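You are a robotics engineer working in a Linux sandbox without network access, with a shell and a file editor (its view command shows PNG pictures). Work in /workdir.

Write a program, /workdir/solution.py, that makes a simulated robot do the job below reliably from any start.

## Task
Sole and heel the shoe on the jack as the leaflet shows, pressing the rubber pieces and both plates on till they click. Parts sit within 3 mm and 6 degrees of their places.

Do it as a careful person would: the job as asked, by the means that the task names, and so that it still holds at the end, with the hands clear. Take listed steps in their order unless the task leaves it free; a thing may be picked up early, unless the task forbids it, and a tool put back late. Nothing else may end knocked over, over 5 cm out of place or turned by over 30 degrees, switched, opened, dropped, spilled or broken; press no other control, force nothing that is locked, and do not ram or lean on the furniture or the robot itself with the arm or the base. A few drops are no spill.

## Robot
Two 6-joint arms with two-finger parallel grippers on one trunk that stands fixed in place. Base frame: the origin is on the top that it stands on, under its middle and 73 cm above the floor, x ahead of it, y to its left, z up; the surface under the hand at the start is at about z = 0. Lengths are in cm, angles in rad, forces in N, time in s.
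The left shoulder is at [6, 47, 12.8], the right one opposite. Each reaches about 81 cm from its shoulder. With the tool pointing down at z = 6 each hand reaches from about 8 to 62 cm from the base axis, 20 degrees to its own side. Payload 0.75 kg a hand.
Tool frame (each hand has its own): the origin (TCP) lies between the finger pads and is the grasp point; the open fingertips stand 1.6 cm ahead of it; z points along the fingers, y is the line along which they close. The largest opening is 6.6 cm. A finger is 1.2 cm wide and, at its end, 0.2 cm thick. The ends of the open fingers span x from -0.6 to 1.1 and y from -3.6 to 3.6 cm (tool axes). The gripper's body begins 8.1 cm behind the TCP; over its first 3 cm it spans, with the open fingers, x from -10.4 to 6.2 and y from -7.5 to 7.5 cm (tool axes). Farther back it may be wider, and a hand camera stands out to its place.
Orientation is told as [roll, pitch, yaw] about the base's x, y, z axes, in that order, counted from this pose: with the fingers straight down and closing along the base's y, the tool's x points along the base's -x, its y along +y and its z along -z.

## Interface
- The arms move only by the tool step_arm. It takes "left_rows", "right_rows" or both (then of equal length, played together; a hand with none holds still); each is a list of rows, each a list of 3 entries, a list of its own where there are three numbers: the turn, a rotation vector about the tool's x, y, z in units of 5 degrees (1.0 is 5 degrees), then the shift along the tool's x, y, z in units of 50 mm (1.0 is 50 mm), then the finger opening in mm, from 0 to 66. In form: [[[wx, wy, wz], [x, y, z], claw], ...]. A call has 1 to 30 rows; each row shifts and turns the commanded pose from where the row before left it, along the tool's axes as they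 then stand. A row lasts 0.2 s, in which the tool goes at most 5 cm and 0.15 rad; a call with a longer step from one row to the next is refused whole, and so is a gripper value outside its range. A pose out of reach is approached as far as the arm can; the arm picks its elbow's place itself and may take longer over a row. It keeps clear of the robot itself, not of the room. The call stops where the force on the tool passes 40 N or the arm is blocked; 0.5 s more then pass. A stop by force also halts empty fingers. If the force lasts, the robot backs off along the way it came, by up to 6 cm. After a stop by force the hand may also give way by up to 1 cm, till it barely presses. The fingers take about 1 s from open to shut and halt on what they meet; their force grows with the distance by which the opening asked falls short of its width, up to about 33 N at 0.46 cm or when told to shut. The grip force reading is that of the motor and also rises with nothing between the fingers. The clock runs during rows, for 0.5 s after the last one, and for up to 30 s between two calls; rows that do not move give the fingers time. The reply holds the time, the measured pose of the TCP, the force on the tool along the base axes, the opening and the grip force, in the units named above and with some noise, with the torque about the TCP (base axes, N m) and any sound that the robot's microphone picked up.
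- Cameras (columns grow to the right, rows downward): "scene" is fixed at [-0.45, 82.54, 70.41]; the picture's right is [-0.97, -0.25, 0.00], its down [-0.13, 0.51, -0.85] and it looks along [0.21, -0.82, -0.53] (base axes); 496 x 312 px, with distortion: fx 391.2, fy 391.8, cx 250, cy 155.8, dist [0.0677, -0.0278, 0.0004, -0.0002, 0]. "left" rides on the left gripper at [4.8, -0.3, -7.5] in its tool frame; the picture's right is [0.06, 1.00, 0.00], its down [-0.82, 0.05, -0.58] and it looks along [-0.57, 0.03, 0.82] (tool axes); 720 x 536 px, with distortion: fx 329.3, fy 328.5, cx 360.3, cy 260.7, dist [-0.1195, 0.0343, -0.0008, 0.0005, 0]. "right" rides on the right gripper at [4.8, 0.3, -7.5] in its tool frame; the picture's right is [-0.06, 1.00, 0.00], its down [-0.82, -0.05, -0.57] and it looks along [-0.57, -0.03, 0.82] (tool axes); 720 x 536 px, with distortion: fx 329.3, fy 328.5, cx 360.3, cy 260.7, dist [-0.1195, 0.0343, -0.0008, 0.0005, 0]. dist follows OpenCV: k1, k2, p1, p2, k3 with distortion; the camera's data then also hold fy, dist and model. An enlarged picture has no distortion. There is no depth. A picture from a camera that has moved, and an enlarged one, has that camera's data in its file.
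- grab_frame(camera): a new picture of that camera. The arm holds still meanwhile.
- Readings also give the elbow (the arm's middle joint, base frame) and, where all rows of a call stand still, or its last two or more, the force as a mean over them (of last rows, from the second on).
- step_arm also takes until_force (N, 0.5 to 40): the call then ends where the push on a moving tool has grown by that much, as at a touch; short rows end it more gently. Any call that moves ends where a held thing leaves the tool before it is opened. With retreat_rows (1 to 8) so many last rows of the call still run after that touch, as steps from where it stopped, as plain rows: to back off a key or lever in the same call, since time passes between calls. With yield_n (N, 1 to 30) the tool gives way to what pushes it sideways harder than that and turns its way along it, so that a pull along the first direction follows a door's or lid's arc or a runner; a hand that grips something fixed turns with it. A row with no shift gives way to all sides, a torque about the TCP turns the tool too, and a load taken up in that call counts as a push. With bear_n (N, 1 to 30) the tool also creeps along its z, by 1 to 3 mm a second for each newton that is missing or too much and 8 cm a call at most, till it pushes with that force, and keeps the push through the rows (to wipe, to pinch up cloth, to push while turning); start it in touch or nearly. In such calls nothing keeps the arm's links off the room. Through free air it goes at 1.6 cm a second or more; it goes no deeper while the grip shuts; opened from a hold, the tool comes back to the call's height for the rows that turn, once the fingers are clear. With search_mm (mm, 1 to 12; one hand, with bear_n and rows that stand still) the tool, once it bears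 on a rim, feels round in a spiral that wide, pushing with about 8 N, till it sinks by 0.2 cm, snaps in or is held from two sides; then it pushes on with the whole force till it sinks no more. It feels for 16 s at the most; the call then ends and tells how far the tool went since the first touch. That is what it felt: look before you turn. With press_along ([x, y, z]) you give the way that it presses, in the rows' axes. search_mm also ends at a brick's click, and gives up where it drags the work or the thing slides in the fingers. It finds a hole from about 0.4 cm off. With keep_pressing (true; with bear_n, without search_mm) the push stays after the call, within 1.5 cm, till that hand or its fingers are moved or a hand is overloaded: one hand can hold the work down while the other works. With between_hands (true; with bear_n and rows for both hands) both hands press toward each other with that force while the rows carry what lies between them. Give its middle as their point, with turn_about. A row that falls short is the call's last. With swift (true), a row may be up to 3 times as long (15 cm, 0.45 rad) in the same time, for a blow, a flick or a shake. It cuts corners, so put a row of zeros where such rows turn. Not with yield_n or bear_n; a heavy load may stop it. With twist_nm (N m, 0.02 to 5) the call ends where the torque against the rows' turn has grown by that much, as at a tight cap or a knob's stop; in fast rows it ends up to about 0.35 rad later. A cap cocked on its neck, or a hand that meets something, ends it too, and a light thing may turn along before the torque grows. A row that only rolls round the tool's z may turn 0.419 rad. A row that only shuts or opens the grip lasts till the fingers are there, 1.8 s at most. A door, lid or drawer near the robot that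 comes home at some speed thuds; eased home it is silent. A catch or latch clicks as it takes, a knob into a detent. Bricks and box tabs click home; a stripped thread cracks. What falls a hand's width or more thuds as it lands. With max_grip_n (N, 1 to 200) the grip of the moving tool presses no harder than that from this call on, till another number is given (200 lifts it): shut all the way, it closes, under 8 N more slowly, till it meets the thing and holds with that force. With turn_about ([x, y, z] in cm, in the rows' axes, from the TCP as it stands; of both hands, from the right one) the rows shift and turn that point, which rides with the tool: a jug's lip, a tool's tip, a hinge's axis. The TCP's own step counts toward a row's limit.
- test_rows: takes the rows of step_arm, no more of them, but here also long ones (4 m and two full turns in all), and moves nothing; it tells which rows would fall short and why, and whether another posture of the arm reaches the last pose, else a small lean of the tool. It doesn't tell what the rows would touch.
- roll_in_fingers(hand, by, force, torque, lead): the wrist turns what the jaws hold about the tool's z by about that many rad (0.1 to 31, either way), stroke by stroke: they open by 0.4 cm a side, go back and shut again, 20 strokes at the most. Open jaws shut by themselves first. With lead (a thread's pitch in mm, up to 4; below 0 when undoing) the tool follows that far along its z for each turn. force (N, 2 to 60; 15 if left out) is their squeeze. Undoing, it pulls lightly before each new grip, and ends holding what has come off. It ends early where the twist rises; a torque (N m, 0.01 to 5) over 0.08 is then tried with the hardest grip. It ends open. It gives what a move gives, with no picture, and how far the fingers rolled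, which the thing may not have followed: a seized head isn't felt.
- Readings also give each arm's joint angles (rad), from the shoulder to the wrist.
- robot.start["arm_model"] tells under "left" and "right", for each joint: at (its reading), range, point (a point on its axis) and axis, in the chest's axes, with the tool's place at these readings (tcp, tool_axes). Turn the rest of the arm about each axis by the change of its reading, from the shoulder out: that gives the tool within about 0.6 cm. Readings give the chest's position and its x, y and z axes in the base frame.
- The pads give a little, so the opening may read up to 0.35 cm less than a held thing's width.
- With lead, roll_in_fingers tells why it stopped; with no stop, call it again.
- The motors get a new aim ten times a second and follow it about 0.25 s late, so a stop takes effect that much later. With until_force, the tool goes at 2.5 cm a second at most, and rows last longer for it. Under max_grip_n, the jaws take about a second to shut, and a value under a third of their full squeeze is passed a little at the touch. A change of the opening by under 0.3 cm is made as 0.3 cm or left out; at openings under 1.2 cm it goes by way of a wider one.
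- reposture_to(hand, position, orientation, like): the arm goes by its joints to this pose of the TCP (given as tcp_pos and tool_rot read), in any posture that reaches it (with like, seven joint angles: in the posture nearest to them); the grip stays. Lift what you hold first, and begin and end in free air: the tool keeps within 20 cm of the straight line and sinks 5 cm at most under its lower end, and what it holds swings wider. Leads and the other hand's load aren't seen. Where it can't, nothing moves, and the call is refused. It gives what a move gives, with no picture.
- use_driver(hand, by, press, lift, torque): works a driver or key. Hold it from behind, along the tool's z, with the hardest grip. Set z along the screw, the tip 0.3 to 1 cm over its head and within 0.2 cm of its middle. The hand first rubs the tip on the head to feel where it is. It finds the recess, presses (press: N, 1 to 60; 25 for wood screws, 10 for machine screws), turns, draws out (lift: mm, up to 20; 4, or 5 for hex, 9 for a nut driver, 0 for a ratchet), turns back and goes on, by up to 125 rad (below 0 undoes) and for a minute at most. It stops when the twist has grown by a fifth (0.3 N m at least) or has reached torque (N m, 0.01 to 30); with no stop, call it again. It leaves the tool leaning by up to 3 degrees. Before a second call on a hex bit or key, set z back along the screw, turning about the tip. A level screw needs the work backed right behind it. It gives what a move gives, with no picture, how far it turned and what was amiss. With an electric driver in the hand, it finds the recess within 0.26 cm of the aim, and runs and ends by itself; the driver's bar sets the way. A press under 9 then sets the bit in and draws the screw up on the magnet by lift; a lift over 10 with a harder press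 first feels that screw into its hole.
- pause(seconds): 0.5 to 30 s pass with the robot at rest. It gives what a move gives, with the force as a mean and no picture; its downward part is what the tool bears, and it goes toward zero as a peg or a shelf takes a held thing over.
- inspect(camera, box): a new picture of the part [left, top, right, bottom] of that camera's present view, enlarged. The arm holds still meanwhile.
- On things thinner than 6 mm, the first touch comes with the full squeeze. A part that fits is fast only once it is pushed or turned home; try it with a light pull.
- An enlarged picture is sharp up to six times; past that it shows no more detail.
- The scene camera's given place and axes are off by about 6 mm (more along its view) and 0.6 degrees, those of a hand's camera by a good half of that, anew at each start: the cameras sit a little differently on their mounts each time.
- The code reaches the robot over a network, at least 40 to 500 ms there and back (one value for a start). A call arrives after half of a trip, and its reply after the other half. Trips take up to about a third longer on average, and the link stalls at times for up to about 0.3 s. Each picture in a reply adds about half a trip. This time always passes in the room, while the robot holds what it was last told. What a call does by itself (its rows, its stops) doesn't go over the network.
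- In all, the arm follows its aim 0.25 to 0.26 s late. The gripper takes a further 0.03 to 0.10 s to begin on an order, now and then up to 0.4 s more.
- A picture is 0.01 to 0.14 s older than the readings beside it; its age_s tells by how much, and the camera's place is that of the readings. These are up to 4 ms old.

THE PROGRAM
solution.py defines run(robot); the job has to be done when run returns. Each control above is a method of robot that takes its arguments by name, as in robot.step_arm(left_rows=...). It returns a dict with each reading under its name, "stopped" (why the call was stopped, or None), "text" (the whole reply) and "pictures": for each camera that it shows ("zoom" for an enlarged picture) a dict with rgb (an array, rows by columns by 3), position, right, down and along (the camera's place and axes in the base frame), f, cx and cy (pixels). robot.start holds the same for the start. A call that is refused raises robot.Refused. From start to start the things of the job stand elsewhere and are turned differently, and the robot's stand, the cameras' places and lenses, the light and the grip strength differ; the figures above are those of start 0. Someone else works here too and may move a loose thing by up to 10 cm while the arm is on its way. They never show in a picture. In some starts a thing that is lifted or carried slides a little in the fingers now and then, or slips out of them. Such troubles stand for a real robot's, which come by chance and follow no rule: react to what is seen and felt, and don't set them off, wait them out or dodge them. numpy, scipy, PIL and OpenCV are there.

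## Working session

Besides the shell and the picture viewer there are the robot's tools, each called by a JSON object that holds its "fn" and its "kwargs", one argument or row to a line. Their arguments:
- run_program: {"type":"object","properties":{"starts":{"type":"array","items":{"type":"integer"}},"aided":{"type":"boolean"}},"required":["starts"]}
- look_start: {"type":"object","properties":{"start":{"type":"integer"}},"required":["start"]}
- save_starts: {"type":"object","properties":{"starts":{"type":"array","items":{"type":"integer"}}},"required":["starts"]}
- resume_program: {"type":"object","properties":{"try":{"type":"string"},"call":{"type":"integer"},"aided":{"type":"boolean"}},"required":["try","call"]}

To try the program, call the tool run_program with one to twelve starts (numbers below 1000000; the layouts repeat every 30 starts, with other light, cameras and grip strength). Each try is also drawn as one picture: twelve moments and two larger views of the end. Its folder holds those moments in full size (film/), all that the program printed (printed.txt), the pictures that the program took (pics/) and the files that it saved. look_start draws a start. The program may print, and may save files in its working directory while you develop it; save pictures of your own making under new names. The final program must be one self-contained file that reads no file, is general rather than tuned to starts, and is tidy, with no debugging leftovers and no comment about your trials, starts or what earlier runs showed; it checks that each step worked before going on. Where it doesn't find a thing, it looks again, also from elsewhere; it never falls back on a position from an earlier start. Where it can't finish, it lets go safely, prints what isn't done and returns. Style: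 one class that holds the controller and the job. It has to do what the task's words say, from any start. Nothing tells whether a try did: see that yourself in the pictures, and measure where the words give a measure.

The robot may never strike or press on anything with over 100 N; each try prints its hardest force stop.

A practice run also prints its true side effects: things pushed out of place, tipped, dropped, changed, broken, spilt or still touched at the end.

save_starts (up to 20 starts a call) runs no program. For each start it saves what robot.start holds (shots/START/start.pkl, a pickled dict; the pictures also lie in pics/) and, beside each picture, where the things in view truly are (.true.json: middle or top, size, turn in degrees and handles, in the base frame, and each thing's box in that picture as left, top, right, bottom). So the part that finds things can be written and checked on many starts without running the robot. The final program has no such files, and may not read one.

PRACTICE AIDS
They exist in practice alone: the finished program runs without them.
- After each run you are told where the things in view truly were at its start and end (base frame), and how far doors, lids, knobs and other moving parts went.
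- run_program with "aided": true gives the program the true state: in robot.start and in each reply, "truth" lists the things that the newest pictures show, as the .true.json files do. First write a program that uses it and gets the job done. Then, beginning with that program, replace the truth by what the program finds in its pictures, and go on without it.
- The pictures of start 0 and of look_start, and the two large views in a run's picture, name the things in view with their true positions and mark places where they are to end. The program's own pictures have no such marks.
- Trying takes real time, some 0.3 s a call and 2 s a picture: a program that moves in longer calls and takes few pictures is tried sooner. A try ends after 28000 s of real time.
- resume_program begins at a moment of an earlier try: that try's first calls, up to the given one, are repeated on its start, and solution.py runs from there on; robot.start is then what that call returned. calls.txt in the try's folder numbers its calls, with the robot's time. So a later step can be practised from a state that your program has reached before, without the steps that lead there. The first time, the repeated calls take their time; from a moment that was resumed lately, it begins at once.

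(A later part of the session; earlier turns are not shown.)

```bash
cd /workdir && cat src/a_base.py src/b_shapes.py
```

```text
"""Sole and heel the shoe on the jack, in the order of the leaflet.

Every thing is found by fitting its known outline to the edges in the hand cameras' pictures.
The shoe also serves as the target on which both arms calibrate their own joints. Lengths are
in cm, angles in rad, and poses are 4 x 4 matrices. A twist is a small motion: a turn about
a pivot, then a shift, both along the base axes.
"""
import functools
import itertools
import re
from types import SimpleNamespace as Record

import cv2
import numpy as np
from numpy.linalg import inv, norm
from scipy.linalg import block_diag
from scipy.ndimage import gaussian_filter1d, maximum_filter1d, minimum_filter1d
from scipy.optimize import lsq_linear
from scipy.spatial.transform import Rotation

# ---------------------------------------------------------------------------- rigid motions


def shift(x=0.0, y=0.0, z=0.0):
    pose = np.eye(4)
    pose[:3, 3] = x, y, z
    return pose


def turn(x=0.0, y=0.0, z=0.0):
    pose = np.eye(4)
    pose[:3, :3] = cv2.Rodrigues(np.array([x, y, z], float))[0]
    return pose


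def turn_of(pose):
    return Rotation.from_matrix(pose[:3, :3]).as_rotvec()


def carry(pose, points):
    return np.asarray(points, float) @ pose[:3, :3].T + pose[:3, 3]


def twisted(pose, twist, pivot):
    return shift(*(pivot + twist[3:])) @ turn(*twist[:3]) @ shift(*-pivot) @ pose


def twist_between(start, end, pivot):
    motion = end @ inv(start)
    return np.r_[turn_of(motion), carry(motion, pivot) - pivot]


def slant(pose):
    """Angle between a frame's z and the vertical."""
    return np.arccos(np.clip(pose[2, 2], -1, 1))


def upright(pose):
    return shift(*pose[:3, 3]) @ turn(z=np.arctan2(pose[1, 0], pose[0, 0]))


def unit(vectors):
    return vectors / (norm(vectors, axis=-1, keepdims=True) + 1e-12)


# ---------------------------------------------------------------------------- the arms
# The "tool" frame has the TCP's axes and lies midway between the ends of the fingers.

DOWN = np.diag([-1.0, 1.0, -1.0, 1.0])
TIPS = shift(0.4, 0.0, 1.6)
ELBOW_OFFSET, UPPER_ARM, FOREARM, HAND = 5.955, 30.0, 30.0, 19.97
LOWEST = np.array([-1.9, -1.5, 0.5, -2.9, 0.2, -2.95])
HIGHEST = np.array([1.9, 1.15, 2.85, 2.9, 2.1, 2.95])
OPEN = 6.6


def shoulder(side):
    return np.array([6.0, -47.0 * side, 12.8])


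def links(side, q):
    """Frames of the upper arm, the forearm and the TCP; side is +1 right, -1 left."""
    upper = shift(*shoulder(side)) @ turn(z=side * q[0]) @ turn(y=q[1])
    fore = upper @ shift(ELBOW_OFFSET, 0, UPPER_ARM) @ turn(y=q[2])
    wrist = fore @ shift(z=FOREARM) @ turn(z=side * q[3]) @ turn(y=q[4]) @ turn(z=side * q[5])
    return upper, fore, wrist @ shift(z=HAND)


def forward(side, q):
    return links(side, q)[2]


def inverse(side, tcp):
    """Joint angles for one or many TCP poses, elbow up; a pose that is too far gives an elbow out of range."""
    x, y, z = (tcp[..., :3, 3] - HAND * tcp[..., :3, 2] - shoulder(side)).T
    upper = np.hypot(ELBOW_OFFSET, UPPER_ARM)
    crook = np.arctan2(ELBOW_OFFSET, UPPER_ARM)
    bend = np.arccos(np.clip((x * x + y * y + z * z - upper**2 - FOREARM**2) / (2 * upper * FOREARM), -1, 0.97))
    waist = np.arctan2(y, x)
    lean = np.arctan2(np.hypot(x, y), z) - crook - np.arctan2(FOREARM * np.sin(bend), upper + FOREARM * np.cos(bend))
    fore = Rotation.from_euler("ZY", np.array([waist, lean + bend + crook]).T).as_matrix()
    rest = fore.swapaxes(-1, -2) @ tcp[..., :3, :3]
    return np.array([side * waist, lean, bend + crook, side * np.arctan2(rest[..., 1, 2], rest[..., 0, 2]),
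                     np.arccos(np.clip(rest[..., 2, 2], -1, 1)), side * np.arctan2(rest[..., 2, 1], -rest[..., 2, 0])]).T


def in_range(q, margin=0.0):
    return np.all((q > LOWEST + margin) & (q < HIGHEST - margin), axis=-1)


def strain(q):
    """A cost for postures that are stretched or near the wrist's dead point."""
    _, _, elbow, twist, wrist, _ = q.T
    return 3 * np.maximum(1.15 - elbow, 0) ** 2 + 3 * np.maximum(0.55 - wrist, 0) ** 2 + 0.03 * twist**2


def lead(side, q, sense):
    """How far each joint's command must run ahead to overcome weight and friction."""
    reach = norm(forward(side, q)[:2, 3] - shoulder(side)[:2])
    rising = np.array([0.002, 0.004 - 0.00019 * reach, -0.001, 0.002, 0.0, 0.002])
    falling = np.array([-0.002, -0.011 - 0.00057 * reach, -0.012, 0.0, -0.005, -0.001])
    return np.where(sense > 0, rising, falling)


def tcp_of(reply, name):
    pose = shift(*reply[name + "_tcp_pos"])
    pose[:3, :3] = Rotation.from_euler("xyz", reply[name + "_tool_rot"]).as_matrix()
    return pose @ DOWN


def camera_of(picture):
    pose = shift(*picture["position"])
    axes = np.c_[picture["right"], picture["down"], picture["along"]]
    pose[:3, :3] = Rotation.from_matrix(axes).as_matrix()
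    return pose


def both_fingers(points, opening):
    """Points given for one finger, with y counted outward from its pad, on both fingers."""
    points = np.asarray(points, float) + [0, opening / 2, 0]
    return np.vstack([points, points * [1, -1, 1]])


FINGER_EDGES = [((0.5, 0, 0), (-0.5, 0, 0), 8), ((-0.5, 0, 0), (-2.156, 0.46, -4.6), 30),
                ((0.5, 0.165, 0), (1.013, 1.325, -2.6), 30)]
FINGER_HULL = [(0.5, 0, 0), (-0.5, 0, 0), (0.5, 0.17, 0), (-2.8, 0.5, -6), (1.02, 1.35, -2.6),
               (1.7, 2.2, -4.5), (2.8, 2.2, -6.5), (2.6, 0.5, -6.5), (-2.2, 0.2, -8), (2.0, 2.2, -8)]
FINGER_POINTS = [(x * (0.5 + 0.35 * d), y * (0.2 + 0.42 * d) + 0.08 * d * (1 - y), -d)
                 for d in (0, 0.8, 1.8, 3.2, 5) for x in (-1, 1) for y in (0, 1)]
BODY_BALLS = np.array([(0, y, -10.8, 2.4) for y in (-5.7, -2, 2, 5.7)]
                      + [(-9.4, y, -13.4, 2.3) for y in (-0.8, 0.8)]
                      + [(-5.5, 0, -14.5, 1.8), (5, 0, -9.8, 1.3), (0, 0, -15, 3.2), (0, 0, -21, 3.6)])
ARM_BALLS = [np.array([(0, 0, z) for z in (18, 24, 30)]),
             np.array([(0, 0, z) for z in (0, 6, 12, 18, 24)])]
ARM_RADIUS = 3.6
GUARD_BALLS = np.array([(0, y, z, radius) for z, radius in ((-9, 4.9), (-0.8, 2.0)) for y in (-3.3, 3.3)])


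def block(pose, low, high):
    """An obstacle: the box between two corners that are given in the frame of pose."""
    low, high = np.array(low, float), np.array(high, float)
    return inv(pose @ shift(*(low + high) / 2)), (high - low) / 2


def gaps(blocks, points):
    """Distance of each point from the nearest block, negative inside."""
    frames = np.array([frame for frame, _ in blocks])
    halves = np.array([half for _, half in blocks])
    local = points @ frames[:, :3, :3].transpose(0, 2, 1) + frames[:, None, :3, 3]
    beyond = np.abs(local) - halves[:, None]
    return (norm(np.maximum(beyond, 0), axis=2) + np.minimum(beyond.max(axis=2), 0)).min(axis=0)



def tower_gaps(side, points):
    """Distance of each point from the hull round an arm's waist and shoulder."""
    x, y, z = (points - shoulder(side)).T
    return np.hypot(np.maximum(np.hypot(x - 0.5, y) - 4.1, 0), np.maximum(z + 6.7, 0)) - 6.2


def guard_gap(side, q):
    """How far the hand is from where the robot refuses to bring it nearer to the arm's own foot."""
    balls = carry(forward(side, q), GUARD_BALLS[:, :3])
    plate = gaps([block(shift(*shoulder(side)[:2]), (-13.9, -11.7, -5), (13.9, 11.7, 4.2))], balls) + 2.5
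    return (np.minimum(plate, tower_gaps(side, balls)) - GUARD_BALLS[:, 3]).min()

# ---------------------------------------------------------------------------- the shoe and its parts
# Shoe frame: origin under the middle of the shoe at the height of the heel seat, x to the toe.

SEAT_HEIGHT = 13.25
STATIONS = -12.5 * np.cos(np.arange(25) * np.pi / 24)
INNER_SIDE = [-0.4, -0.92, -1.6, -2.21, -2.71, -3.03, -3.095, -3.055, -2.905, -2.65, -2.46, -2.66, -3.085,
              -3.62, -4.18, -4.48, -4.51, -4.465, -4.3, -3.89, -3.33, -2.7, -2.05, -1.41, -0.97]
OUTER_SIDE = [0.41, 0.915, 1.595, 2.205, 2.695, 3.01, 3.075, 3.04, 2.99, 3.01, 3.115, 3.42, 3.755,
              4.1, 4.42, 4.51, 4.33, 4.1, 3.735, 3.14, 2.42, 1.66, 0.93, 0.24, -0.21]
HEEL_PINS = [(-9.997, -0.004), (-7.367, -0.004)]
TOE_PINS = [(10.618, 0.758), (10.618, -1.635)]
PAD_HOLES = [(3.54, -0.04), (7.73, -0.04)]
BRASS_HOLES = [(-10.946, 1.295), (-10.946, -1.303)]
PIN_RADIUS, PIN_TIP, HEEL_PIN_TOP, TOE_PIN_TOP = 0.19, 0.115, 3.08, 2.72


def rise(x):
    """Height of the bare shoe over its heel seat."""
    return np.interp(x, [-5.24, -3.975, 0.25, 1.52], [0.0, 0.185, 1.62, 1.805])


def sole_outline(end=12.5):
    x = np.r_[STATIONS[STATIONS < end], end]
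    return np.vstack([np.c_[x, np.interp(x, STATIONS, INNER_SIDE)],
                      np.c_[x, np.interp(x, STATIONS, OUTER_SIDE)][::-1]])


def rounded(middle, half_length, half_width, corner, steps=1, rear=None):
    """A rectangle whose corners are cut off in so many steps along a circle."""
    points = []
    radii = (corner, rear or corner, rear or corner, corner)
    for quarter, (sign, corner) in enumerate(zip(((1, 1), (-1, 1), (-1, -1), (1, -1)), radii)):
        angle = (quarter + np.linspace(0, 1, steps + 1)) * np.pi / 2
        centre = np.multiply(sign, (half_length - corner, half_width - corner))
        points.append(centre + corner * np.c_[np.cos(angle), np.sin(angle)])
    return np.vstack(points) + middle


def holes(places, radius=0.25):
    return [rounded(place, radius, radius, radius, 3) for place in places]


def sample(polygon, height, spacing):
    """Points along a polygon that lies on a surface, and the directions of its sides there."""
    points, along = [], []
    for start, end in zip(polygon, np.roll(polygon, -1, axis=0)):
        length = norm(end - start)
        count = int(np.ceil(length / spacing - 1e-6))
        points += [start + (end - start) * (k + 0.5) / count for k in range(count)]
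        along += [unit(end - start)] * count
    points, along = np.array(points), np.array(along)
    slope = (height(points[:, 0] + 0.01 * along[:, 0]) - height(points[:, 0])) / 0.01
    return np.c_[points, height(points[:, 0])], unit(np.c_[along, slope])


def slab(name, outline, thick, level=0.0, bent=False, marks=(), places=(), spacing=0.2, **more):
    """A flat part, drawn counterclockwise in the shoe frame where it belongs.

    Its own frame lies in the middle of its underside. marks are holes or hollows in its faces.
    More may be told:
    colour   mean and spread of its tone against the table's
    lies     how it may rest on a table
    twins    the turns that leave it the same
    grips    the lines (x, y, direction) across which it may be pinched
    gate     the x at which the fingers come down, where the grips are nearly too wide for them
    bite     the height of the fingertips over its underside
    places   where pins or pegs hold it
    entry    the height over its seat at which these engage
    pegs     the length of its own pegs
    sunk     whether it drops into a hollow
    soft     whether a pinch squeezes it
    combs    the lines across which it may stand proud after it is let go
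    press    where to press it for the click
    """
    outline = np.array(outline, float)
    middle = (outline.min(axis=0) + outline.max(axis=0)) / 2
    base = rise(middle[0]) if bent else 0.0

    def height(x):
        return rise(x + middle[0]) - base if bent else np.zeros_like(x)

    def slope(x):
        return (height(x + 0.05) - height(x - 0.05)) / 0.1

    outline = outline - middle
    rim, along = sample(outline, height, spacing)
    out = unit(np.c_[along[:, 1], -along[:, 0], np.zeros(len(rim))])
    sector = np.round(np.arctan2(out[:, 1], out[:, 0]) / (np.pi / 2)).astype(int) % 4
    lines = [sample(np.array(mark) - middle, height, spacing) for mark in marks]
    inner = np.vstack([rim[:: len(rim) // 12, :2] * [k, k - 0.15] for k in (0.4, 0.75)])
    usual = dict(pins=[], pieces=[], colour=None, shiny=False, lies=[np.eye(4)], twins=[np.eye(4)], bite=0.1,
                 entry=thick, pegs=0.0, sunk=False, soft=False, combs=[], press=[], gate=None)
    return Record(name=name, thick=thick, height=height, slope=slope, rim=rim, along=along,
                  out=out, up=unit(np.c_[-slope(rim[:, 0]), np.zeros(len(rim)), np.ones(len(rim))]),
                  weight=len(rim) / 4 / np.bincount(sector)[sector],
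                  marks=np.vstack([np.zeros((0, 3))] + [points for points, _ in lines]),
                  marks_along=np.vstack([np.zeros((0, 3))] + [way for _, way in lines]),
                  inner=np.c_[inner, height(inner[:, 0]) + thick], size=norm(rim, axis=1).max(),
                  places=np.array([(x, y, level + base + height(x - middle[0])) for x, y in places]),
                  seat=shift(*middle, level + base), **{**usual, **more})


def sketch(marks=np.zeros((0, 3)), along=np.zeros((0, 3)), pins=(), pieces=()):
    """A model with no rim of its own: lines, pins as (foot, top), and (part, pose) pieces."""
    return Record(rim=None, marks=marks, marks_along=along, pins=pins, pieces=pieces)


def squeezed(part, share):
    """A soft part as it looks when it is pinched to a share of its width."""
    narrow = [1.0, share, 1.0]
    return Record(**{**vars(part), "rim": part.rim * narrow, "marks": part.marks * narrow, "inner": part.inner * narrow})


def half_turns(thick, *axes):
    return [np.eye(4)] + [shift(z=thick / 2) @ turn(*np.pi * np.eye(3)[axis]) @ shift(z=-thick / 2) for axis in axes]


def under(part, pose, points, margin=0.0):
    """Which of some points lie within a part's outline, seen from above."""
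    outline = carry(pose, part.rim)[:, :2].astype(np.float32)
    return np.array([cv2.pointPolygonTest(outline, (float(x), float(y)), True) > -margin for x, y, _ in points], bool)


def blocks_of(part, pose, depth=0.0):
    """Boxes that enclose a part, slice by slice, and what lies so deep under it."""
    x = part.rim[:, 0]
    cuts = np.linspace(x.min(), x.max(), int(np.ptp(x) / 1.8) + 2)
    found = []
    for start, end in zip(cuts, cuts[1:]):
        low, high = part.height(np.array([start, end]))
        frame = shift(start, 0, low) @ turn(y=-np.arctan2(high - low, end - start))
        across = part.rim[(x > start - 0.1) & (x < end + 0.1), 1]
        found.append(block(pose @ frame, (0, across.min(), -depth),
                           (np.hypot(end - start, high - low), across.max(), part.thick)))
    return found


def holds_of(part, lines, bite, tilts=np.arange(-0.84, 0.85, 0.12)):
    """Every way to set the fingers astride a part across some lines, with their tips at the height of bite.

    Each has the tool's pose in the part's frame, its pose as it comes down, the width there, the normal of the
    face that is turned to the hand, a cost, and whether it is near enough to the middle to carry the part level.
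    """
    found = []
    for rank, (x, y, direction) in enumerate(lines):
        frame = shift(*(x, y) - part.seat[:2, 3]) @ turn(z=direction)
        local = carry(inv(frame), part.rim)
        span = local[np.abs(local[:, 0]) < 0.5, 1]
        x, y, _ = carry(frame, (0, (span.max() + span.min()) / 2, 0))
        middle = shift(x, y, part.height(x)) @ turn(y=-np.arctan(part.slope(x))) @ turn(z=direction) @ shift(z=part.thick / 2)
        faces = [(middle @ turn(y=flip), np.ptp(span), part.thick) for flip in (0, np.pi)]
        faces += [(middle @ turn(x=roll), part.thick, 0.7) for roll in (np.pi / 2, -np.pi / 2) if np.ptp(span) < 2]
        for (face, width, depth), side, tilt in itertools.product(faces, (0, np.pi), tilts):
            corner = shift(-0.4 * np.tanh(tilt / 0.3), 0, bite - depth / 2 + 0.5 * abs(np.sin(tilt)))
            tool = face @ turn(z=side) @ corner @ turn(y=tilt) @ DOWN
            gate = tool if part.gate is None else shift(part.gate - part.seat[0, 3] - x) @ tool
            found.append((tool, gate, width, face[:3, 2], 0.15 * rank + 1.5 * tilt**2, abs(x) < 4.5))
    return Record(**dict(zip(("tool", "gate", "width", "up", "cost", "firm"), map(np.array, zip(*found)))))


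def touches_at(point, tilts):
    """Every way to set the shut fingertips at a point of a part's frame, told like its holds."""
    ways = list(itertools.product(np.arange(8) * np.pi / 4, tilts))
    tools = np.array([shift(*point) @ turn(z=yaw) @ shift(-0.4 * np.tanh(tilt / 0.3), 0, 0.5 * abs(np.sin(tilt)))
                      @ turn(y=tilt) @ DOWN for yaw, tilt in ways])
    return Record(tool=tools, gate=tools, width=np.zeros(len(ways)), up=np.tile([0, 0, 1], (len(ways), 1)),
                  cost=1 + tools[:, 2, 2])


TAN = (0.13, -0.2, 0.03), (0.03, 0.06, 0.17)
BROWN = (0.16, 0.018, -0.45), (0.035, 0.035, 0.18)
BLACK = (-0.115, 0.213, -0.88), (0.03, 0.035, 0.22)
STEEL = (-0.105, 0.185, 0.15), (0.03, 0.04, 0.35)
WHITE = (-0.09, 0.15, 0.3), (0.03, 0.04, 0.2)
SHADE = np.array([0.04, -0.07, -0.55])
HEEL = dict(grips=[(-8.45, 0, 0), (-7.8, 0, 0.01)], gate=-6.1, places=HEEL_PINS)

SHOE = slab("shoe", sole_outline(), 0.0, bent=True, spacing=0.3,
            marks=[rounded((5.88, -0.062), 2.965, 2.467, 1.193), rounded((-1.863, 0.38), 4.49, 0.77, 0.0)])
SHOE.pins = [carry(inv(SHOE.seat), [(x, y, rise(x)), (x, y, top)])
             for places, top in ((HEEL_PINS, HEEL_PIN_TOP), (TOE_PINS, TOE_PIN_TOP)) for x, y in places]
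SHANK = slab("steel shank", rounded((-1.863, 0.38), 4.4, 0.7, 0.29), 0.3, -0.3, bent=True, spacing=0.12,
             colour=STEEL, shiny=True, twins=half_turns(0.3, 1),
             lies=[turn(y=0.24), turn(x=np.pi / 2) @ turn(y=0.24), turn(x=-np.pi / 2) @ turn(y=0.24)],
             grips=[(x, 0.38, 0) for x in (-1.863, -0.7, -3.0, 0.9, -4.6)], bite=-0.03,
             sunk=True, combs=[(1.3, 0.38, 0), (-4.7, 0.38, 0)])
CORK = slab("cork filler", rounded((5.88, -0.062), 2.895, 2.395, 1.19), 0.4, 1.405,
            colour=((0.21, -0.225, -0.27), (0.04, 0.05, 0.2)), twins=half_turns(0.4, 0, 1, 2),
            grips=[(5.88, -0.062, k * np.pi / 2) for k in (0, 1)] + [(5.88 + x, -0.062, 0) for x in (-1.1, 1.1)],
            sunk=True, combs=[(7.3, -0.062, 0), (4.45, -0.062, 0)])
OUTSOLE = slab("leather outsole", sole_outline(), 0.5, 0.0, bent=True, spacing=0.3,
               marks=holes(HEEL_PINS + TOE_PINS + PAD_HOLES), colour=TAN, lies=[turn(y=0.1)],
               grips=[(-3.6, 0, 0.06), (-2.7, 0, 0.03), (-5.2, 0, 0.08), (-7.2, 0, 0.03)], bite=0.05,
               places=HEEL_PINS, entry=HEEL_PIN_TOP, combs=[(11.5, -0.45, 0)])
LIFTS = [slab(f"{kind} heel lift", sole_outline(-5.38), 0.5, level, marks=holes(HEEL_PINS, 0.28), colour=colour,
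              entry=HEEL_PIN_TOP - level, **HEEL)
         for level, (kind, colour) in zip((0.5, 1.0, 1.5, 2.0), [("brown", BROWN), ("tan", TAN)] * 2)]
RUBBER = slab("rubber heel piece", sole_outline(-5.38), 0.6, 2.5, marks=holes(HEEL_PINS + BRASS_HOLES), colour=BLACK,
              soft=True, bite=0.15, entry=HEEL_PIN_TOP - 2.5, press=[(-8.68, 0), *HEEL_PINS], **HEEL)
BRASS = slab("brass heel plate", [(-12.28, 0.87), (-12.28, -0.87), (-11.95, -1.43), (-11.45, -1.95), (-10.9, -2.32),
                                  (-10.25, -2.6), (-9.65, -2.735), (-9.65, 2.735), (-10.25, 2.6), (-10.9, 2.32),
                                  (-11.45, 1.95), (-11.95, 1.43)], 0.4, 3.1, spacing=0.15,
             colour=((0.12, -0.75, 0.0), (0.1, 0.25, 0.35)), shiny=True, grips=[(-11, 0, np.pi / 2)],
             places=BRASS_HOLES, entry=0.4, pegs=0.4, press=[(-10.9, 0), *BRASS_HOLES])
PAD = slab("rubber grip pad", rounded((5.635, -0.04), 3.295, 2.69, 1.8, 4, 1.37), 0.4, 2.305, colour=BLACK, soft=True,
           grips=[(x, 0, 0) for x in (5.5, 4.4, 6.6)], places=PAD_HOLES, entry=0.45, pegs=0.45,
           press=[(5.635, -0.04), *PAD_HOLES])
TOE = slab("steel toe plate", [(9.63, -3.72), (10.45, -3.25), (11.1, -2.77), (11.55, -2.32), (11.97, -1.85),
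                               (12.345, -1.22), (12.345, 0.0), (11.97, 0.73), (11.55, 1.29), (11.1, 1.82),
                               (10.45, 2.44), (9.63, 3.035)], 0.4, 2.305, marks=holes(TOE_PINS), spacing=0.15,
           colour=STEEL, shiny=True, grips=[(11, -0.6, np.pi / 2)],
           places=TOE_PINS, entry=TOE_PIN_TOP - 2.305, press=[(10.65, -0.44), (10.65, 0.1), (10.65, -1.0)])
LEAFLET_ORDER = [SHANK, CORK, OUTSOLE, *LIFTS, RUBBER, BRASS, PAD, TOE]

# The boards' posts: corners (x, y, x, y) and height.
SOLE_POSTS = [(3.3, -6.7, 7.7, -2.3, 3.6), (-10.3, -6.05, -7.2, -2.95, 1.8), (-5.1, 4.8, -4.1, 7.2, 3.6),
              (-12.9, 4.8, -11.9, 7.2, 1.8), (-0.1, 4.7, 3.1, 7.3, 1.8), (9.3, 4.7, 12.1, 7.3, 1.8)]
BOARD = slab("board", rounded((0, 0), 14, 9, 0.0), 0.8, spacing=0.4, colour=WHITE)
POSTS = sketch(pieces=[(post, post.seat) for post in (slab("post", [(a, b), (c, b), (c, d), (a, d)], 0.0, top)
                                                      for a, b, c, d, top in SOLE_POSTS)])
LEAFLET = slab("leaflet", rounded((0, 0), 21, 14.1, 0.0), 0.0, spacing=0.7)
LEAFLET_FACE = shift(0, -4.82, 13.25) @ turn(x=np.radians(70))


def footing(layers, part):
    """Of the layers on the shoe, the one that a part is to rest on, and its model less the edges that are covered."""
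    top = max(k for k, layer in enumerate(layers) if under(layer.part, layer.pose, [part.seat[:3, 3]])[0])
    base, pose = layers[top].part, layers[top].pose
    rim, marks = np.ones(len(base.rim), bool), np.ones(len(base.marks), bool)
    for later in layers[top + 1:]:
        rim &= ~under(later.part, later.pose, carry(pose, base.rim), 0.3)
        marks &= ~under(later.part, later.pose, carry(pose, base.marks), 0.1)
    changes = dict(weight=base.weight * rim, marks=base.marks[marks], marks_along=base.marks_along[marks])
    return layers[top], Record(**{**vars(base), **changes})


def pins_for(part):
    """A model of the pins that a part goes onto, in the shoe frame."""
    return sketch(pins=[(foot, foot + [0, 0, part.entry]) for foot in part.places if not part.pegs])
```

```bash
cd /workdir && cat src/c_vision.py
```

```text
# ---------------------------------------------------------------------------- seeing


def project(view, points):
    local = carry(inv(view.pose), points)
    return view.centre + view.f * local[:, :2] / np.maximum(local[:, 2:], 0.5)


def pixels_at(image, places):
    places = np.clip(places, -1e4, 1e4).astype(np.float32).reshape(len(places), -1, 2)
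    return cv2.remap(image, places, None, cv2.INTER_LINEAR, borderMode=cv2.BORDER_REPLICATE)


def in_sight(view, points):
    return pixels_at(view.hidden, project(view, points))[:, 0] == 0


def hide(view, polygon, margin):
    """Mark what lies behind a polygon of pixels, so that no edge is taken from there."""
    polygon = np.clip(polygon, -1e4, 1e4).astype(np.int32)
    cv2.fillPoly(view.hidden, [polygon], 255)
    cv2.polylines(view.hidden, [polygon], True, 255, 2 * int(margin))


def hide_part(view, part, pose):
    for z in (0.0, part.thick):
        hide(view, project(view, carry(pose, part.rim + [0, 0, z])), 5)


def rim_edges(part, eye, f):
    """The edges of a part's rim that a camera at eye can tell apart, as (points, directions, weights)."""
    sight = eye - part.rim
    distance = norm(sight, axis=1)
    over = (sight * part.up).sum(axis=1) > part.thick / 2
    apart = (sight * part.out).sum(axis=1) / distance * part.thick * f / distance
    behind = apart > (4 if part.shiny else 0.7)
    crease = ~behind | (apart > 4)
    shares = (1.0, 0.4) if part.shiny else (0.3, 1.0)
    for shown, top, weight in ((crease, over, np.where(behind, shares[0], 1.0)), (behind, ~over, shares[1])):
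        shown = shown & (part.weight > 0)
        yield (part.rim + np.outer(top, [0, 0, part.thick]))[shown], part.along[shown], (part.weight * weight)[shown]


def pin_edges(foot, top, eye):
    """The far half of a pin's blunt tip, and its two flanks under the taper."""
    away = unit((top - eye) * [1, 1, 0])
    across = np.cross(away, [0, 0, 1])
    angle = np.linspace(0, np.pi, 7)[:, None]
    yield (top + PIN_TIP * (np.cos(angle) * across + np.sin(angle) * away),
           np.cos(angle) * away - np.sin(angle) * across, np.ones(7))
    drops = np.outer(np.arange(0.25, (top - foot)[2] - 0.1, 0.15), [0, 0, 1])
    for sign in (-1, 1):
        yield top + sign * PIN_RADIUS * across - drops, unit(drops), np.ones(len(drops))


def edges(part, eye, f):
    """All edges of a model for a camera at eye (in its frame): points, directions and weights."""
    found = [(part.marks, part.marks_along, np.ones(len(part.marks)))]
    if part.rim is not None:
        found = [(part.marks + [0, 0, part.thick * (eye[2] > 0)], *found[0][1:]), *rim_edges(part, eye, f)]
    for foot, top in part.pins:
        found += pin_edges(foot, top, eye)
    for piece, pose in part.pieces:
        points, along, weight = edges(piece, carry(inv(pose), eye), f)
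        found.append((carry(pose, points), along @ pose[:3, :3].T, weight))
    return [np.concatenate(column) for column in zip(*found)]


def nearest_edges(view, points, along, reach):
    """For each model point, the image edge across it: normal, distance in pixels, strength."""
    place = project(view, points)
    way = unit(project(view, points + 0.01 * along) - place)
    normal = np.c_[way[:, 1], -way[:, 0]]
    steps = np.arange(-reach - 2, reach + 2.01, 0.5)
    lines = place[:, None] + steps[:, None] * normal[:, None]
    strips = [pixels_at(view.image, lines + k * way[:, None]) for k in (-1.5, 0.0, 1.5)]
    slope = 2 * norm(gaussian_filter1d(sum(strips) / 3, 1.2, axis=1, order=1), axis=2)
    drift = norm(gaussian_filter1d(strips[2] - strips[0], 1.2, axis=1), axis=2) / 3
    peak = (slope > np.roll(slope, 1, axis=1)) & (slope >= np.roll(slope, -1, axis=1))
    peak &= (slope > view.faint) & (slope > 1.5 * drift) & (np.abs(steps) <= reach)
    peak &= pixels_at(view.hidden, lines) == 0
    merit = peak * np.sqrt(slope) * np.exp(-0.5 * (steps / (0.6 * reach)) ** 2)
    best, each = merit.argmax(axis=1).clip(1, len(steps) - 2), np.arange(len(points))
    before, at, after = (slope[each, best + k] for k in (-1, 0, 1))
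    distance = steps[best] + 0.25 * (before - after) / np.minimum(before - 2 * at + after, -1e-6)
    found = merit.max(axis=1) > 0
    return normal, np.where(found, distance, 0.0), np.where(found, at, 0.0)


def fit(view, part, guess, spread, reach):
    """Pull a part's edges onto those of the picture.

    spread is how far off the guess may be (a twist), reach how far away in cm edges are sought.
    The result tells the pose, how well the picture fixes it, the share of the edges in sight
    and the share of those that the picture bears out.
    """
    pose, prior = guess, np.diag(1 / np.square(spread))
    scale = view.f / max(norm(guess[:3, 3] - view.pose[:3, 3]), 5.0)
    finest = max(2.0, 0.04 * scale)
    widest = np.clip(reach * scale, finest, 30.0)
    for width in np.r_[widest, np.geomspace(widest, finest, 7), finest]:
        points, along, weight = edges(part, carry(inv(pose), view.pose[:3, 3]), view.f)
        points, along = carry(pose, points), along @ pose[:3, :3].T
        visible = in_sight(view, points)
        normal, distance, strength = nearest_edges(view, points, along, width)
        local = carry(inv(view.pose), points)
        depth = np.maximum(local[:, 2:], 0.5)
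        pull = np.c_[normal, -(normal * local[:, :2] / depth).sum(axis=1)] * view.f / depth @ view.pose[:3, :3].T
        rows = np.c_[np.cross(points - pose[:3, 3], pull), pull]
        trust = visible * weight * np.minimum(strength / (3 * view.faint), 1) / (1 + (distance / (0.3 * width)) ** 2)
        trust /= (0.5 * width) ** 2
        information = rows.T @ (rows * trust[:, None])
        drawn = twist_between(pose, guess, pose[:3, 3])
        step = np.linalg.solve(information + prior, rows.T @ (trust * distance) + prior @ drawn)
        pose = twisted(pose, step, pose[:3, 3])
    borne = (strength > 0) * np.exp(-np.square(distance / (0.5 * finest)))
    seen = (weight * visible).sum()
    return Record(pose=pose, information=information, seen=seen / weight.sum(),
                  support=(weight * visible * borne).sum() / max(seen, 1.0))


def direction_maps(image, blur, faint):
    """Twelve maps of how strongly the picture has an edge whose normal points each way."""
    gx, gy = (cv2.Sobel(image, -1, *order) / 8 for order in ((1, 0), (0, 1)))
    cos2, sin2 = (gx * gx - gy * gy).sum(axis=2), 2 * (gx * gy).sum(axis=2)
    power = np.hypot(cos2, sin2) + 1e-9
    gain = np.minimum(np.sqrt(power) / faint, 1) / power
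    cos2, sin2 = (cv2.GaussianBlur(channel * gain, (0, 0), blur) for channel in (cos2, sin2))
    return [cos2 * float(np.cos(2 * a)) + sin2 * float(np.sin(2 * a)) for a in np.arange(12) * np.pi / 12]


def best_shifts(maps, places, kinds, weights, size):
    """Score of a template at each of size (columns, rows) shifts; places count from the maps' corner."""
    total = np.zeros(size[::-1], np.float32)
    for (x, y), kind, weight in zip(np.round(places).astype(int), kinds, weights):
        cv2.scaleAdd(maps[kind][y:y + size[1], x:x + size[0]], float(weight), total, total)
    return total


def tone(colours):
    """Redness, blueness and brightness, such that a colour cast or an exposure only shifts them."""
    red, green, blue = np.moveaxis(np.log(colours + 8), -1, 0)
    return np.stack([red - green, blue - green, green], axis=-1)


def likeness(view, part, colours):
    """How near some colours are to a part's, from 0 to 1; in a close view the hand may shade it."""
    if part.colour is None or view.table is None:
        return np.ones(colours.shape[:-1], np.float32)
    mean, spread = part.colour
    miss = tone(colours) - view.table - mean
    miss -= np.clip(miss[..., 2:] / SHADE[2], 0, view.shade) * SHADE
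    return (1 + np.square(miss / spread).sum(axis=-1) / 8) ** -2


def plan_maps(view, part, sheet, shape):
    """The picture laid out on a plane: its direction maps, and last its likeness to a part's colour."""
    local = (inv(view.pose) @ sheet)[:3, [0, 1, 3]]
    warp = np.array([[view.f, 0, view.centre[0]], [0, view.f, view.centre[1]], [0, 0, 1]]) @ local
    finer = view.f * norm(sheet[:3, 0]) / norm(local @ [shape[0] / 2, shape[1] / 2, 1])
    flags = cv2.INTER_LINEAR | cv2.WARP_INVERSE_MAP
    image = cv2.warpPerspective(cv2.GaussianBlur(view.image, (0, 0), 0.4 * finer), warp, shape, flags=flags)
    blind = cv2.warpPerspective(view.hidden, warp, shape, flags=flags, borderValue=255) > 0
    blind |= np.add.outer(local[2, 1] * np.arange(shape[1]), local[2, 0] * np.arange(shape[0])) + local[2, 2] < 1
    blind = cv2.dilate(blind.astype(np.uint8), np.ones((3, 3))) > 0
    maps = direction_maps(image, 1.0, 2.5 * view.faint) + [likeness(view, part, image)]
    return [np.where(blind, 0.2, layer).astype(np.float32) for layer in maps]


def sweep(view, part, planes, half, yaws, count, lie=np.eye(4)):
    """The likeliest poses of a part that lies on one of some planes, up to half = (x, y) from its origin."""
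    scale = min(30 / part.size, 6.0)
    border = int(part.size * scale) + 3
    size = np.round(2 * np.array(half) * scale).astype(int) + 1
    picks = np.searchsorted(np.cumsum(part.weight), (np.arange(48) + 0.5) / 48 * part.weight.sum())
    every = len(part.marks) // 16 + 1
    points = carry(lie, np.vstack([part.rim[picks], part.marks[::every]]) + [0, 0, part.thick])
    along = carry(lie, np.vstack([part.along[picks], part.marks_along[::every]]))
    inner = carry(lie, part.inner)
    weights = np.r_[np.full(len(points), 1 / len(points)), np.full(len(inner), 0.6 / len(inner))]
    found = []
    for plane in planes:
        sheet = plane @ shift(*-np.array(half) - border / scale, points[:, 2].mean()) @ np.diag([1 / scale] * 3 + [1])
        maps = plan_maps(view, part, sheet, tuple(int(n) for n in size + 2 * border))
        if maps[12].max() < 0.25:
            continue
        for yaw in yaws:
            kinds = np.round((np.arctan2(along[:, 1], along[:, 0]) + yaw) * 12 / np.pi + 6).astype(int) % 12
            places = carry(turn(z=yaw), np.vstack([points, inner]))[:, :2] * scale + border
            score = best_shifts(maps, places, np.r_[kinds, [12] * len(inner)], weights, size)
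            for _ in range(count):
                _, value, _, place = cv2.minMaxLoc(score)
                found.append((value, plane @ shift(*np.array(place) / scale - half) @ turn(z=yaw) @ lie))
                cv2.circle(score, place, int(1.5 * scale), -1.0, -1)
    kept = []
    for _, pose in sorted(found, key=lambda entry: -entry[0]):
        if all(departure(part, pose, other) > 0.45 * part.size for other in kept):
            kept.append(pose)
            if len(kept) == count:
                break
    return kept


def departure(part, pose, other):
    """How far any point of a part's rim lies from where it would at another pose that looks the same."""
    rim = part.rim[::8]
    return min(norm(carry(pose @ twin, rim) - carry(other, rim), axis=1).max() for twin in part.twins)


def judge(view, part, guess, spread, reach):
    """A fit with its merit: how well edges and colour speak for the part being there."""
    result = fit(view, part, guess, spread, reach)
    inner = carry(result.pose, part.inner)
    shown = in_sight(view, inner)
    colour = np.median(likeness(view, part, pixels_at(view.image, project(view, inner))[shown, 0])) if shown.any() else 0
    result.colour = colour
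    result.merit = result.support * colour**0.3 * min(1.0, 0.4 + 0.75 * result.seen) * (result.seen > 0.3)
    return result


def search(view, part, planes, half, count=4, lies=None):
    """Fits of a part, at any yaw, on some planes; the best comes first."""
    yaws = np.arange(0, 2 * np.pi, 0.09)
    guesses = [pose for lie in lies or part.lies for pose in sweep(view, part, planes, half, yaws, count, lie)]
    results = [judge(view, part, guess, [0.12] * 3 + [0.8] * 3, 0.3 + 0.06 * part.size) for guess in guesses]
    return sorted(results, key=lambda result: -result.merit)


def finger_model(opening):
    points = np.vstack([np.linspace(start, end, count + 2)[1:-1] for start, end, count in FINGER_EDGES])
    along = np.vstack([np.tile(unit(np.subtract(end, start)), (count, 1)) for start, end, count in FINGER_EDGES])
    return sketch(both_fingers(points, opening), both_fingers(along, 0))


def find_fingers(view, tool, opening):
    """Where the fingers are in a picture, as a fit of the tool frame."""
    model = finger_model(opening)
    points, along = model.marks, model.marks_along
    place = project(view, carry(tool, points))
    way = project(view, carry(tool, points + 0.01 * along)) - place
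    kinds = np.round(np.arctan2(way[:, 1], way[:, 0]) * 12 / np.pi + 6).astype(int) % 12
    span = int(0.14 * view.f)
    maps = [np.pad(layer, 400) for layer in direction_maps(view.image, 2.0, 6 * view.faint)]
    score = best_shifts(maps, place + 400 - span, kinds, np.ones(len(kinds)), np.array([2 * span + 1] * 2))
    aside = (np.array(cv2.minMaxLoc(score)[3]) - span) / view.f * 9.5
    guess = shift(*view.pose[:3, :2] @ aside) @ tool
    fits = [fit(view, model, shift(*ahead * view.pose[:3, 2]) @ guess, [0.008] * 3 + [0.4] * 3, 0.3)
            for ahead in (0.0, -0.5, 0.5)]
    return max(fits, key=lambda result: result.support)


def polish(view, part, best, spread):
    """Jolt a fit in turn along each of its freedoms, to free it from edges that are not the part's."""
    for _ in range(4):
        middle = best.pose[:3, 3]
        ray, axes = middle - view.pose[:3, 3], best.pose[:3, :3].T
        jolts = [np.r_[0, 0, 0, way] for way in (0.1 * part.size * axes[0], 0.2 * axes[1], 0.04 * ray)]
        jolts += [np.r_[0.15 * axis, 0, 0, 0] for axis in axes[:2]]
        tried = [judge(view, part, twisted(best.pose, sign * jolt, middle), spread, 0.15 + 0.04 * part.size)
                 for jolt in jolts for sign in (1, -1)]
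        before, best = best, max(tried + [best], key=lambda result: result.merit)
        if best.merit < before.merit + 0.02:
            break
    return best


def recognise(view, part, guess, half):
    """The best fit of a part near where it was last seen, also if it now leans or lies otherwise."""
    spread, place = [0.12] * 3 + [0.6] * 3, shift(*guess[:3, 3])
    guesses = [guess] + sweep(view, part, [guess], (half, half), np.arange(-0.2, 0.21, 0.08), 3)
    guesses += [pose @ turn(z=np.pi) for pose in guesses if part is PAD]
    results = [judge(view, part, pose, spread, 0.3 + 0.06 * part.size) for pose in guesses]
    leaning = [place @ turn(lean * np.cos(way), lean * np.sin(way)) for lean, step in ((0.3, 1.05), (0.65, 0.7))
               for way in np.arange(0, 6.2, step)]
    for planes in ([place, shift(z=-1.2) @ place], leaning, None):
        best = polish(view, part, max(results, key=lambda result: result.merit), spread)
        if best.merit > 0.66 or planes is None:
            return best
        results = [best] + search(view, part, planes, (half, half), 5)


def absorb(thing, view, result):
    """Take a fit as a thing's pose, bettered by what earlier views told unless it has moved since."""
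    pose, middle = result.pose, result.pose[:3, 3]
    ray = middle - view.pose[:3, 3]
    doubt = inv(result.information / 10 + np.diag([20.0] * 3 + [1.0] * 3)) + np.diag([0.012**2] * 3 + [0.0] * 3)
    doubt[3:, 3:] += np.outer(ray, ray) * (0.012 if thing.part is not SHANK else 0.02) ** 2
    if thing.view is not None:
        earlier = min((thing.pose @ twin for twin in thing.part.twins), key=lambda other: norm(other - pose))
        miss = twist_between(pose, earlier, middle)
        moved = min(norm(view.q - thing.view.q), 2.0) if view.arm is thing.view.arm else 2.0
        both = inv(doubt + thing.doubt + np.diag([(0.002 + 0.003 * moved) ** 2] * 3 + [(0.015 + 0.12 * moved) ** 2] * 3))
        if miss @ both @ miss < 30:
            pose, doubt = twisted(pose, doubt @ both @ miss, middle), doubt - doubt @ both @ doubt
    thing.pose, thing.doubt, thing.view = pose, doubt, view
```

```bash
cd /workdir && sed -n 1,260p src/d_control.py
```

```text
# ---------------------------------------------------------------------------- the robot at work

ERROR_SPREAD = np.r_[[0.035] * 6, [0.005] * 3, [0.08] * 3, [0.1] * 3]
SIGHTING_SPREAD = np.r_[[0.001] * 3, [0.025] * 3]
SWAY = 0.008
DETOUR = 1.2
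ASIDES = [(0, 0), (0, 0), (0.16, 0), (-0.16, 0), (0, 0), (0, 0.16), (0, -0.16), (0, 0)]
TABLE = block(np.eye(4), (-60, -120, -50), (120, 120, 0))
SPOTS = [(18, 18), (40, 14), (42, 40), (22, 44), (26, -20), (26, -42),
         (30, 28), (40, -2), (13, 2), (13, -16), (36, -30), (32, 54), (10, 30), (48, 26)]


class Halt(Exception):
    """A move or a step could not be made."""


class Missing(Halt):
    """A thing is nowhere to be seen."""


class Cobbler:
    def __init__(self, robot):
        self.robot = robot
        self.arms = [self.new_arm("left", -1), self.new_arm("right", 1)]
        self.left, self.right = self.arms
        self.shoe = shift(25, 0, SEAT_HEIGHT)
        self.layers = [Record(part=SHOE, pose=SHOE.seat)]
        self.furniture = {"shoe": [block(np.eye(4), (15, -22, 0), (35, 25, 17))],
                          "leaflet": [block(np.eye(4), (46, -60, 0), (75, 12, 27))], "boards": [], "posts": []}
        self.things = [Record(part=part, holds=holds_of(part, part.grips, part.bite), pose=None, last=None,
                              view=None, support=0.0, done=False) for part in LEAFLET_ORDER]
        self.sightings, self.hints, self.screens = [], [], []
        self.clicked = self.uncovered = False
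        self.note(robot.start)

    def new_arm(self, name, side):
        """All that is known of an arm; mount is the camera's pose on its tool."""
        lens = self.robot.start["pictures"][name]
        return Record(name=name, side=side, lens=lens, mount=inv(tcp_of(self.robot.start, name) @ TIPS) @ camera_of(lens),
                      errors=np.zeros(15), aim=None, sense=np.ones(6), trim=np.zeros((2, 6)), caution=0.3,
                      opening=OPEN, held=None, table=None)

    # ------------------------------------------------------------------------ where the arms are

    def note(self, reply):
        for arm in self.arms:
            arm.q = np.delete(reply[arm.name + "_joint angles"], 2)
            arm.read = tcp_of(reply, arm.name)
            arm.gap = reply[arm.name + "_opening"]
            arm.force = np.array(reply[arm.name + "_wrist_force"])
        return self.listen(reply)

    def listen(self, reply):
        """A catch snaps as it takes and pops as it lets go."""
        for sound in re.findall("snap|click|pop", " ".join(re.findall("heard:.*", reply["text"]))):
            self.clicked = sound != "pop"
        return reply

    @staticmethod
    def corrected(side, q, errors, read=None):
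        """The tool's pose with the errors of joints, hand and foot put right."""
        tcp = forward(side, q + errors[:6])
        if read is not None:
            tcp = tcp @ inv(forward(side, q)) @ read
        return shift(*errors[12:]) @ tcp @ TIPS @ shift(*errors[9:12]) @ turn(*errors[6:9])

    def tool(self, arm):
        return self.corrected(arm.side, arm.q, arm.errors, arm.read)

    def joints_for(self, arm, tool):
        errors = arm.errors
        tcp = shift(*-errors[12:]) @ tool @ inv(TIPS @ shift(*errors[9:12]) @ turn(*errors[6:9]))
        return inverse(arm.side, tcp) - errors[:6]

    def calibrate(self):
        """Find the arms' errors and the shoe's place from all sightings of the shoe."""
        def misses(values):
            shoe = shift(*values[30:33]) @ turn(z=values[33])
            errors = dict(zip((-1, 1), values[:30].reshape(2, 15)))
            return np.concatenate([
                twist_between(self.corrected(s.side, s.q, errors[s.side], s.read) @ s.shoe, shoe, shoe[:3, 3])
                for s in self.sightings])

        trust = block_diag(*(inv(sighting.doubt) for sighting in self.sightings))
        values = np.r_[self.left.errors, self.right.errors, self.shoe[:3, 3], turn_of(self.shoe)[2]]
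        usual = np.r_[np.zeros(30), values[30:32], SEAT_HEIGHT, values[33]]
        prior = np.diag(1 / np.r_[ERROR_SPREAD, ERROR_SPREAD, 10, 10, 0.15, 1] ** 2)
        for _ in range(2):
            miss = misses(values)
            rows = np.array([(misses(values + 1e-3 * step) - miss) / 1e-3 for step in np.eye(34)]).T
            values += np.linalg.solve(rows.T @ trust @ rows + prior, prior @ (usual - values) - rows.T @ trust @ miss)
        self.shoe = shift(*values[30:33]) @ turn(z=values[33])
        self.left.errors, self.right.errors = values[:30].reshape(2, 15)
        self.say("calibrate", np.abs(misses(values).reshape(-1, 6)).max(axis=0))

    # ------------------------------------------------------------------------ keeping clear

    def blocks(self, arm, but=None):
        """Everything that this arm must keep off, but for one thing."""
        other = self.other(arm)
        upper, fore, tcp = links(other.side, other.q + other.errors[:6])
        found = [TABLE, block(upper, (-4, -5, 0), (7, 5, 33)), block(fore, (-4, -5, 0), (4, 5, 33)),
                 block(tcp, (-12, -8, -23), (7, 8, 2))]
        return found + self.standing(but)

    def standing(self, but=None):
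        """What stands and lies on the table."""
        found = [block(np.eye(4), (-20, -5.5, 0), (5.5, 5.5, 80))]
        for side in (-1, 1):
            foot = shift(*shoulder(side)[:2])
            found += [block(foot, (-20, -9.5, 0), (9.5, 9.5, 2)), block(foot, (-6, -6, 0), (6, 6, 16))]
        for more in self.furniture.values():
            found += more
        for thing in self.things:
            if thing.pose is not None and thing is not but:
                found += blocks_of(thing.part, thing.pose)
        return found

    def other(self, arm):
        return self.left if arm is self.right else self.right

    def clearance(self, arm, q, blocks, opening=None, held=None, slack=0.0):
        """The least distance between the arm, with what it holds, and these blocks or itself.

        The fingers and the held part may come nearer than the rest by slack.
        """
        upper, fore, _ = links(arm.side, q + arm.errors[:6])
        points = [BODY_BALLS[:, :3], both_fingers(FINGER_POINTS, arm.gap if opening is None else opening)]
        if held is not None:
            points.append(carry(held.pose, held.part.rim[::6]))
        points = carry(self.corrected(arm.side, q, arm.errors), np.vstack(points))
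        room = gaps(blocks + [block(upper, (-2.5, -3.5, 0), (2.5, 3.5, 30))], points)
        room = np.minimum(room, tower_gaps(arm.side, points)) + slack
        room[:len(BODY_BALLS)] -= BODY_BALLS[:, 3] + slack
        limbs = gaps(blocks, np.vstack([carry(upper, ARM_BALLS[0]), carry(fore, ARM_BALLS[1])])) - ARM_RADIUS
        return min(room.min(), limbs.min(), guard_gap(arm.side, q) - arm.caution)

    def way_out(self, arm, q, blocks):
        """Nothing where the hand can rise freely from these joint angles, else a point beside them where it can."""
        tool = self.corrected(arm.side, q, arm.errors)

        def room(x, y):
            moves = [shift(x * k, y * k, 0.5) for k in (0.5, 1)] + [shift(x, y, z) for z in (4, 8, 12)]
            way = np.clip(self.joints_for(arm, moves @ tool), LOWEST, HIGHEST)
            return min([2.0] + [self.clearance(arm, via, blocks, held=arm.held) for via in way]) - 0.05 * np.hypot(x, y)

        if tool[2, 3] > SEAT_HEIGHT - 3 or room(0, 0) > 0.5:
            return []
        asides = [(reach * np.cos(way), reach * np.sin(way)) for reach in (0, 4, 8) for way in np.arange(8) * np.pi / 4]
        return [self.joints_for(arm, shift(*max(asides, key=lambda aside: room(*aside)), 0.5) @ tool)]

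    def route(self, arm, goal):
        """A short way to these joint angles, over raised points where need be."""
        blocks = self.blocks(arm)
        places = [self.corrected(arm.side, q, arm.errors)[:3, 3] for q in (arm.q, goal)]
        rooms = [self.clearance(arm, q, blocks, held=arm.held) for q in (arm.q, goal)]

        def raised(q, height):
            tool = self.corrected(arm.side, q, arm.errors)
            inward = unit((shoulder(arm.side) - tool[:3, 3]) * [1, 1, 0]) * (norm(tool[:3, 3] - shoulder(arm.side)) > 45)
            via = self.joints_for(arm, shift(*0.3 * max(height - 4, 0) * inward + [0, 0, height]) @ tool)
            via[[3, 5]] = np.where(np.abs(via - q) > 2, q, via)[[3, 5]]
            return np.clip(via, LOWEST, HIGHEST)

        def length(way):
            return sum(norm((b - a) * [40, 40, 25, 15, 20, 15]) for a, b in zip(way, way[1:]))

        @functools.cache
        def shortfall(start, end):
            """How much room is lacking on one leg; the need for it grows with the distance from both ends."""
            worst = 0.0
            for q in np.linspace(start, end, int(length(np.array([start, end])) / 2.5) + 2)[1:]:
                place = self.corrected(arm.side, q, arm.errors)[:3, 3]
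                need = min([2.5] + [room - 0.3 + 0.2 * norm(place - tip) for room, tip in zip(rooms, places)])
                worst = max(worst, need - self.clearance(arm, q, blocks, held=arm.held))
                if worst >= least:
                    break
            return worst

        def climbs(q):
            foot = [q] + self.way_out(arm, q, blocks)
            return [[q]] + [foot + [raised(foot[-1], height)] for height in (3, 7, 13, 20, 27)]

        def overhead(waist, roll):
            return np.r_[waist, -0.45, 1.45, 0, 1.7, roll]

        middle = (arm.q + goal) / 2
        crossings = [[], [overhead(middle[0], middle[5])]]
        crossings += [[overhead(waist, arm.q[5]), overhead(waist, goal[5])] for waist in (middle[0], middle[0] / 2, 0)]
        ways = [up + over + down[::-1] for up, down, over in itertools.product(climbs(arm.q), climbs(goal), crossings)]
        best, least = None, 2.0
        for way in sorted(ways, key=length):
            legs = list(zip(map(tuple, way), map(tuple, way[1:])))
            if all(shortfall(*leg) < least for leg in legs):
                best, least = way, max(shortfall(*leg) for leg in legs)
            if least == 0:
                break
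        self.say("      route", len(best or []), "%.2f" % least)
        if best is None:
            raise Halt(f"the {arm.name} arm has no free way")
        return best[1:]

    # ------------------------------------------------------------------------ moving

    def send(self, arm, rows, **options):
        """Play rows of (step, opening); false if they are stopped, after which the command is unknown."""
        rows = [[(turn_of(step) / np.radians(5)).tolist(), (step[:3, 3] / 5).tolist(), float(10 * opening)]
                for step, opening in rows]
        for first in range(0, len(rows), 30):
            try:
                reply = self.note(self.robot.step_arm(**{arm.name + "_rows": rows[first:first + 30]}, **options))
                stopped = reply["stopped"] or "out of reach" in reply["text"]
                arm.caution += 0.4 * ("robot's body" in reply["text"])
            except self.robot.Refused as refusal:
                stopped = str(refusal)
            if stopped:
                arm.aim = None
            if arm.held is not None and ("left the tool" in str(stopped) or arm.gap < max(arm.held.gap - 0.8, 0.1)):
                raise Halt(f"the {self.lose(arm).part.name} has slipped out")
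            if stopped:
                return False
        return True

    def lose(self, arm):
        """The held thing is out of the fingers, somewhere under where it was."""
        held, arm.held = arm.held, None
        held.thing.last = self.tool(arm) @ held.pose
        return held.thing

    def follow(self, arm, path, pace=4.0, sway=0.0, rest=0, learn=True):
        """Go through joint angles, with each joint commanded as far ahead as its friction needs.

        A slight sway about the tool's axis carries small moves through the dead band of the arm's own
        control. What a joint still trails by is learnt for the next move, unless the hand may be in touch.
        """
        known = arm.aim is not None
        q, aim, poses = arm.q, arm.aim if known else arm.q, []
        for goal in path:
            arm.sense = np.where(np.abs(goal - q) > [0.0008, 0.002, 0.002, 0.0008, 0.0008, 0.0008], np.sign(goal - q), arm.sense)
            q, start = goal, aim
            aim = goal + lead(arm.side, goal, arm.sense) + np.where(arm.sense > 0, *arm.trim)
            for count in itertools.count(max(1, int(np.abs(aim - start).max() / 0.3))):
                leg = [forward(arm.side, between) for between in np.linspace(start, aim, count + 1)]
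                steps = [inv(a) @ b for a, b in zip(leg, leg[1:])]
                if all(norm(step[:3, 3]) <= pace and norm(turn_of(step)) <= 0.125 for step in steps):
                    break
            poses += leg[1:] if poses else leg
        poses += poses[-1:] * rest
        for k in range(1, len(poses) - 1):
            poses[k] = poses[k] @ turn(z=sway * (-1) ** (len(poses) - k + 1))
        arm.aim = aim if known else None
        if not self.send(arm, [(inv(a) @ b, arm.opening) for a, b in zip(poses, poses[1:])]):
            return False
        if known and learn:
            branch = np.array([arm.sense > 0, arm.sense < 0]) | [True, False, False, True, True, True]
            arm.trim = np.clip(arm.trim + 0.7 * branch * (q - arm.q), -0.015, 0.015)
        return True

    def take_command(self, arm):
```

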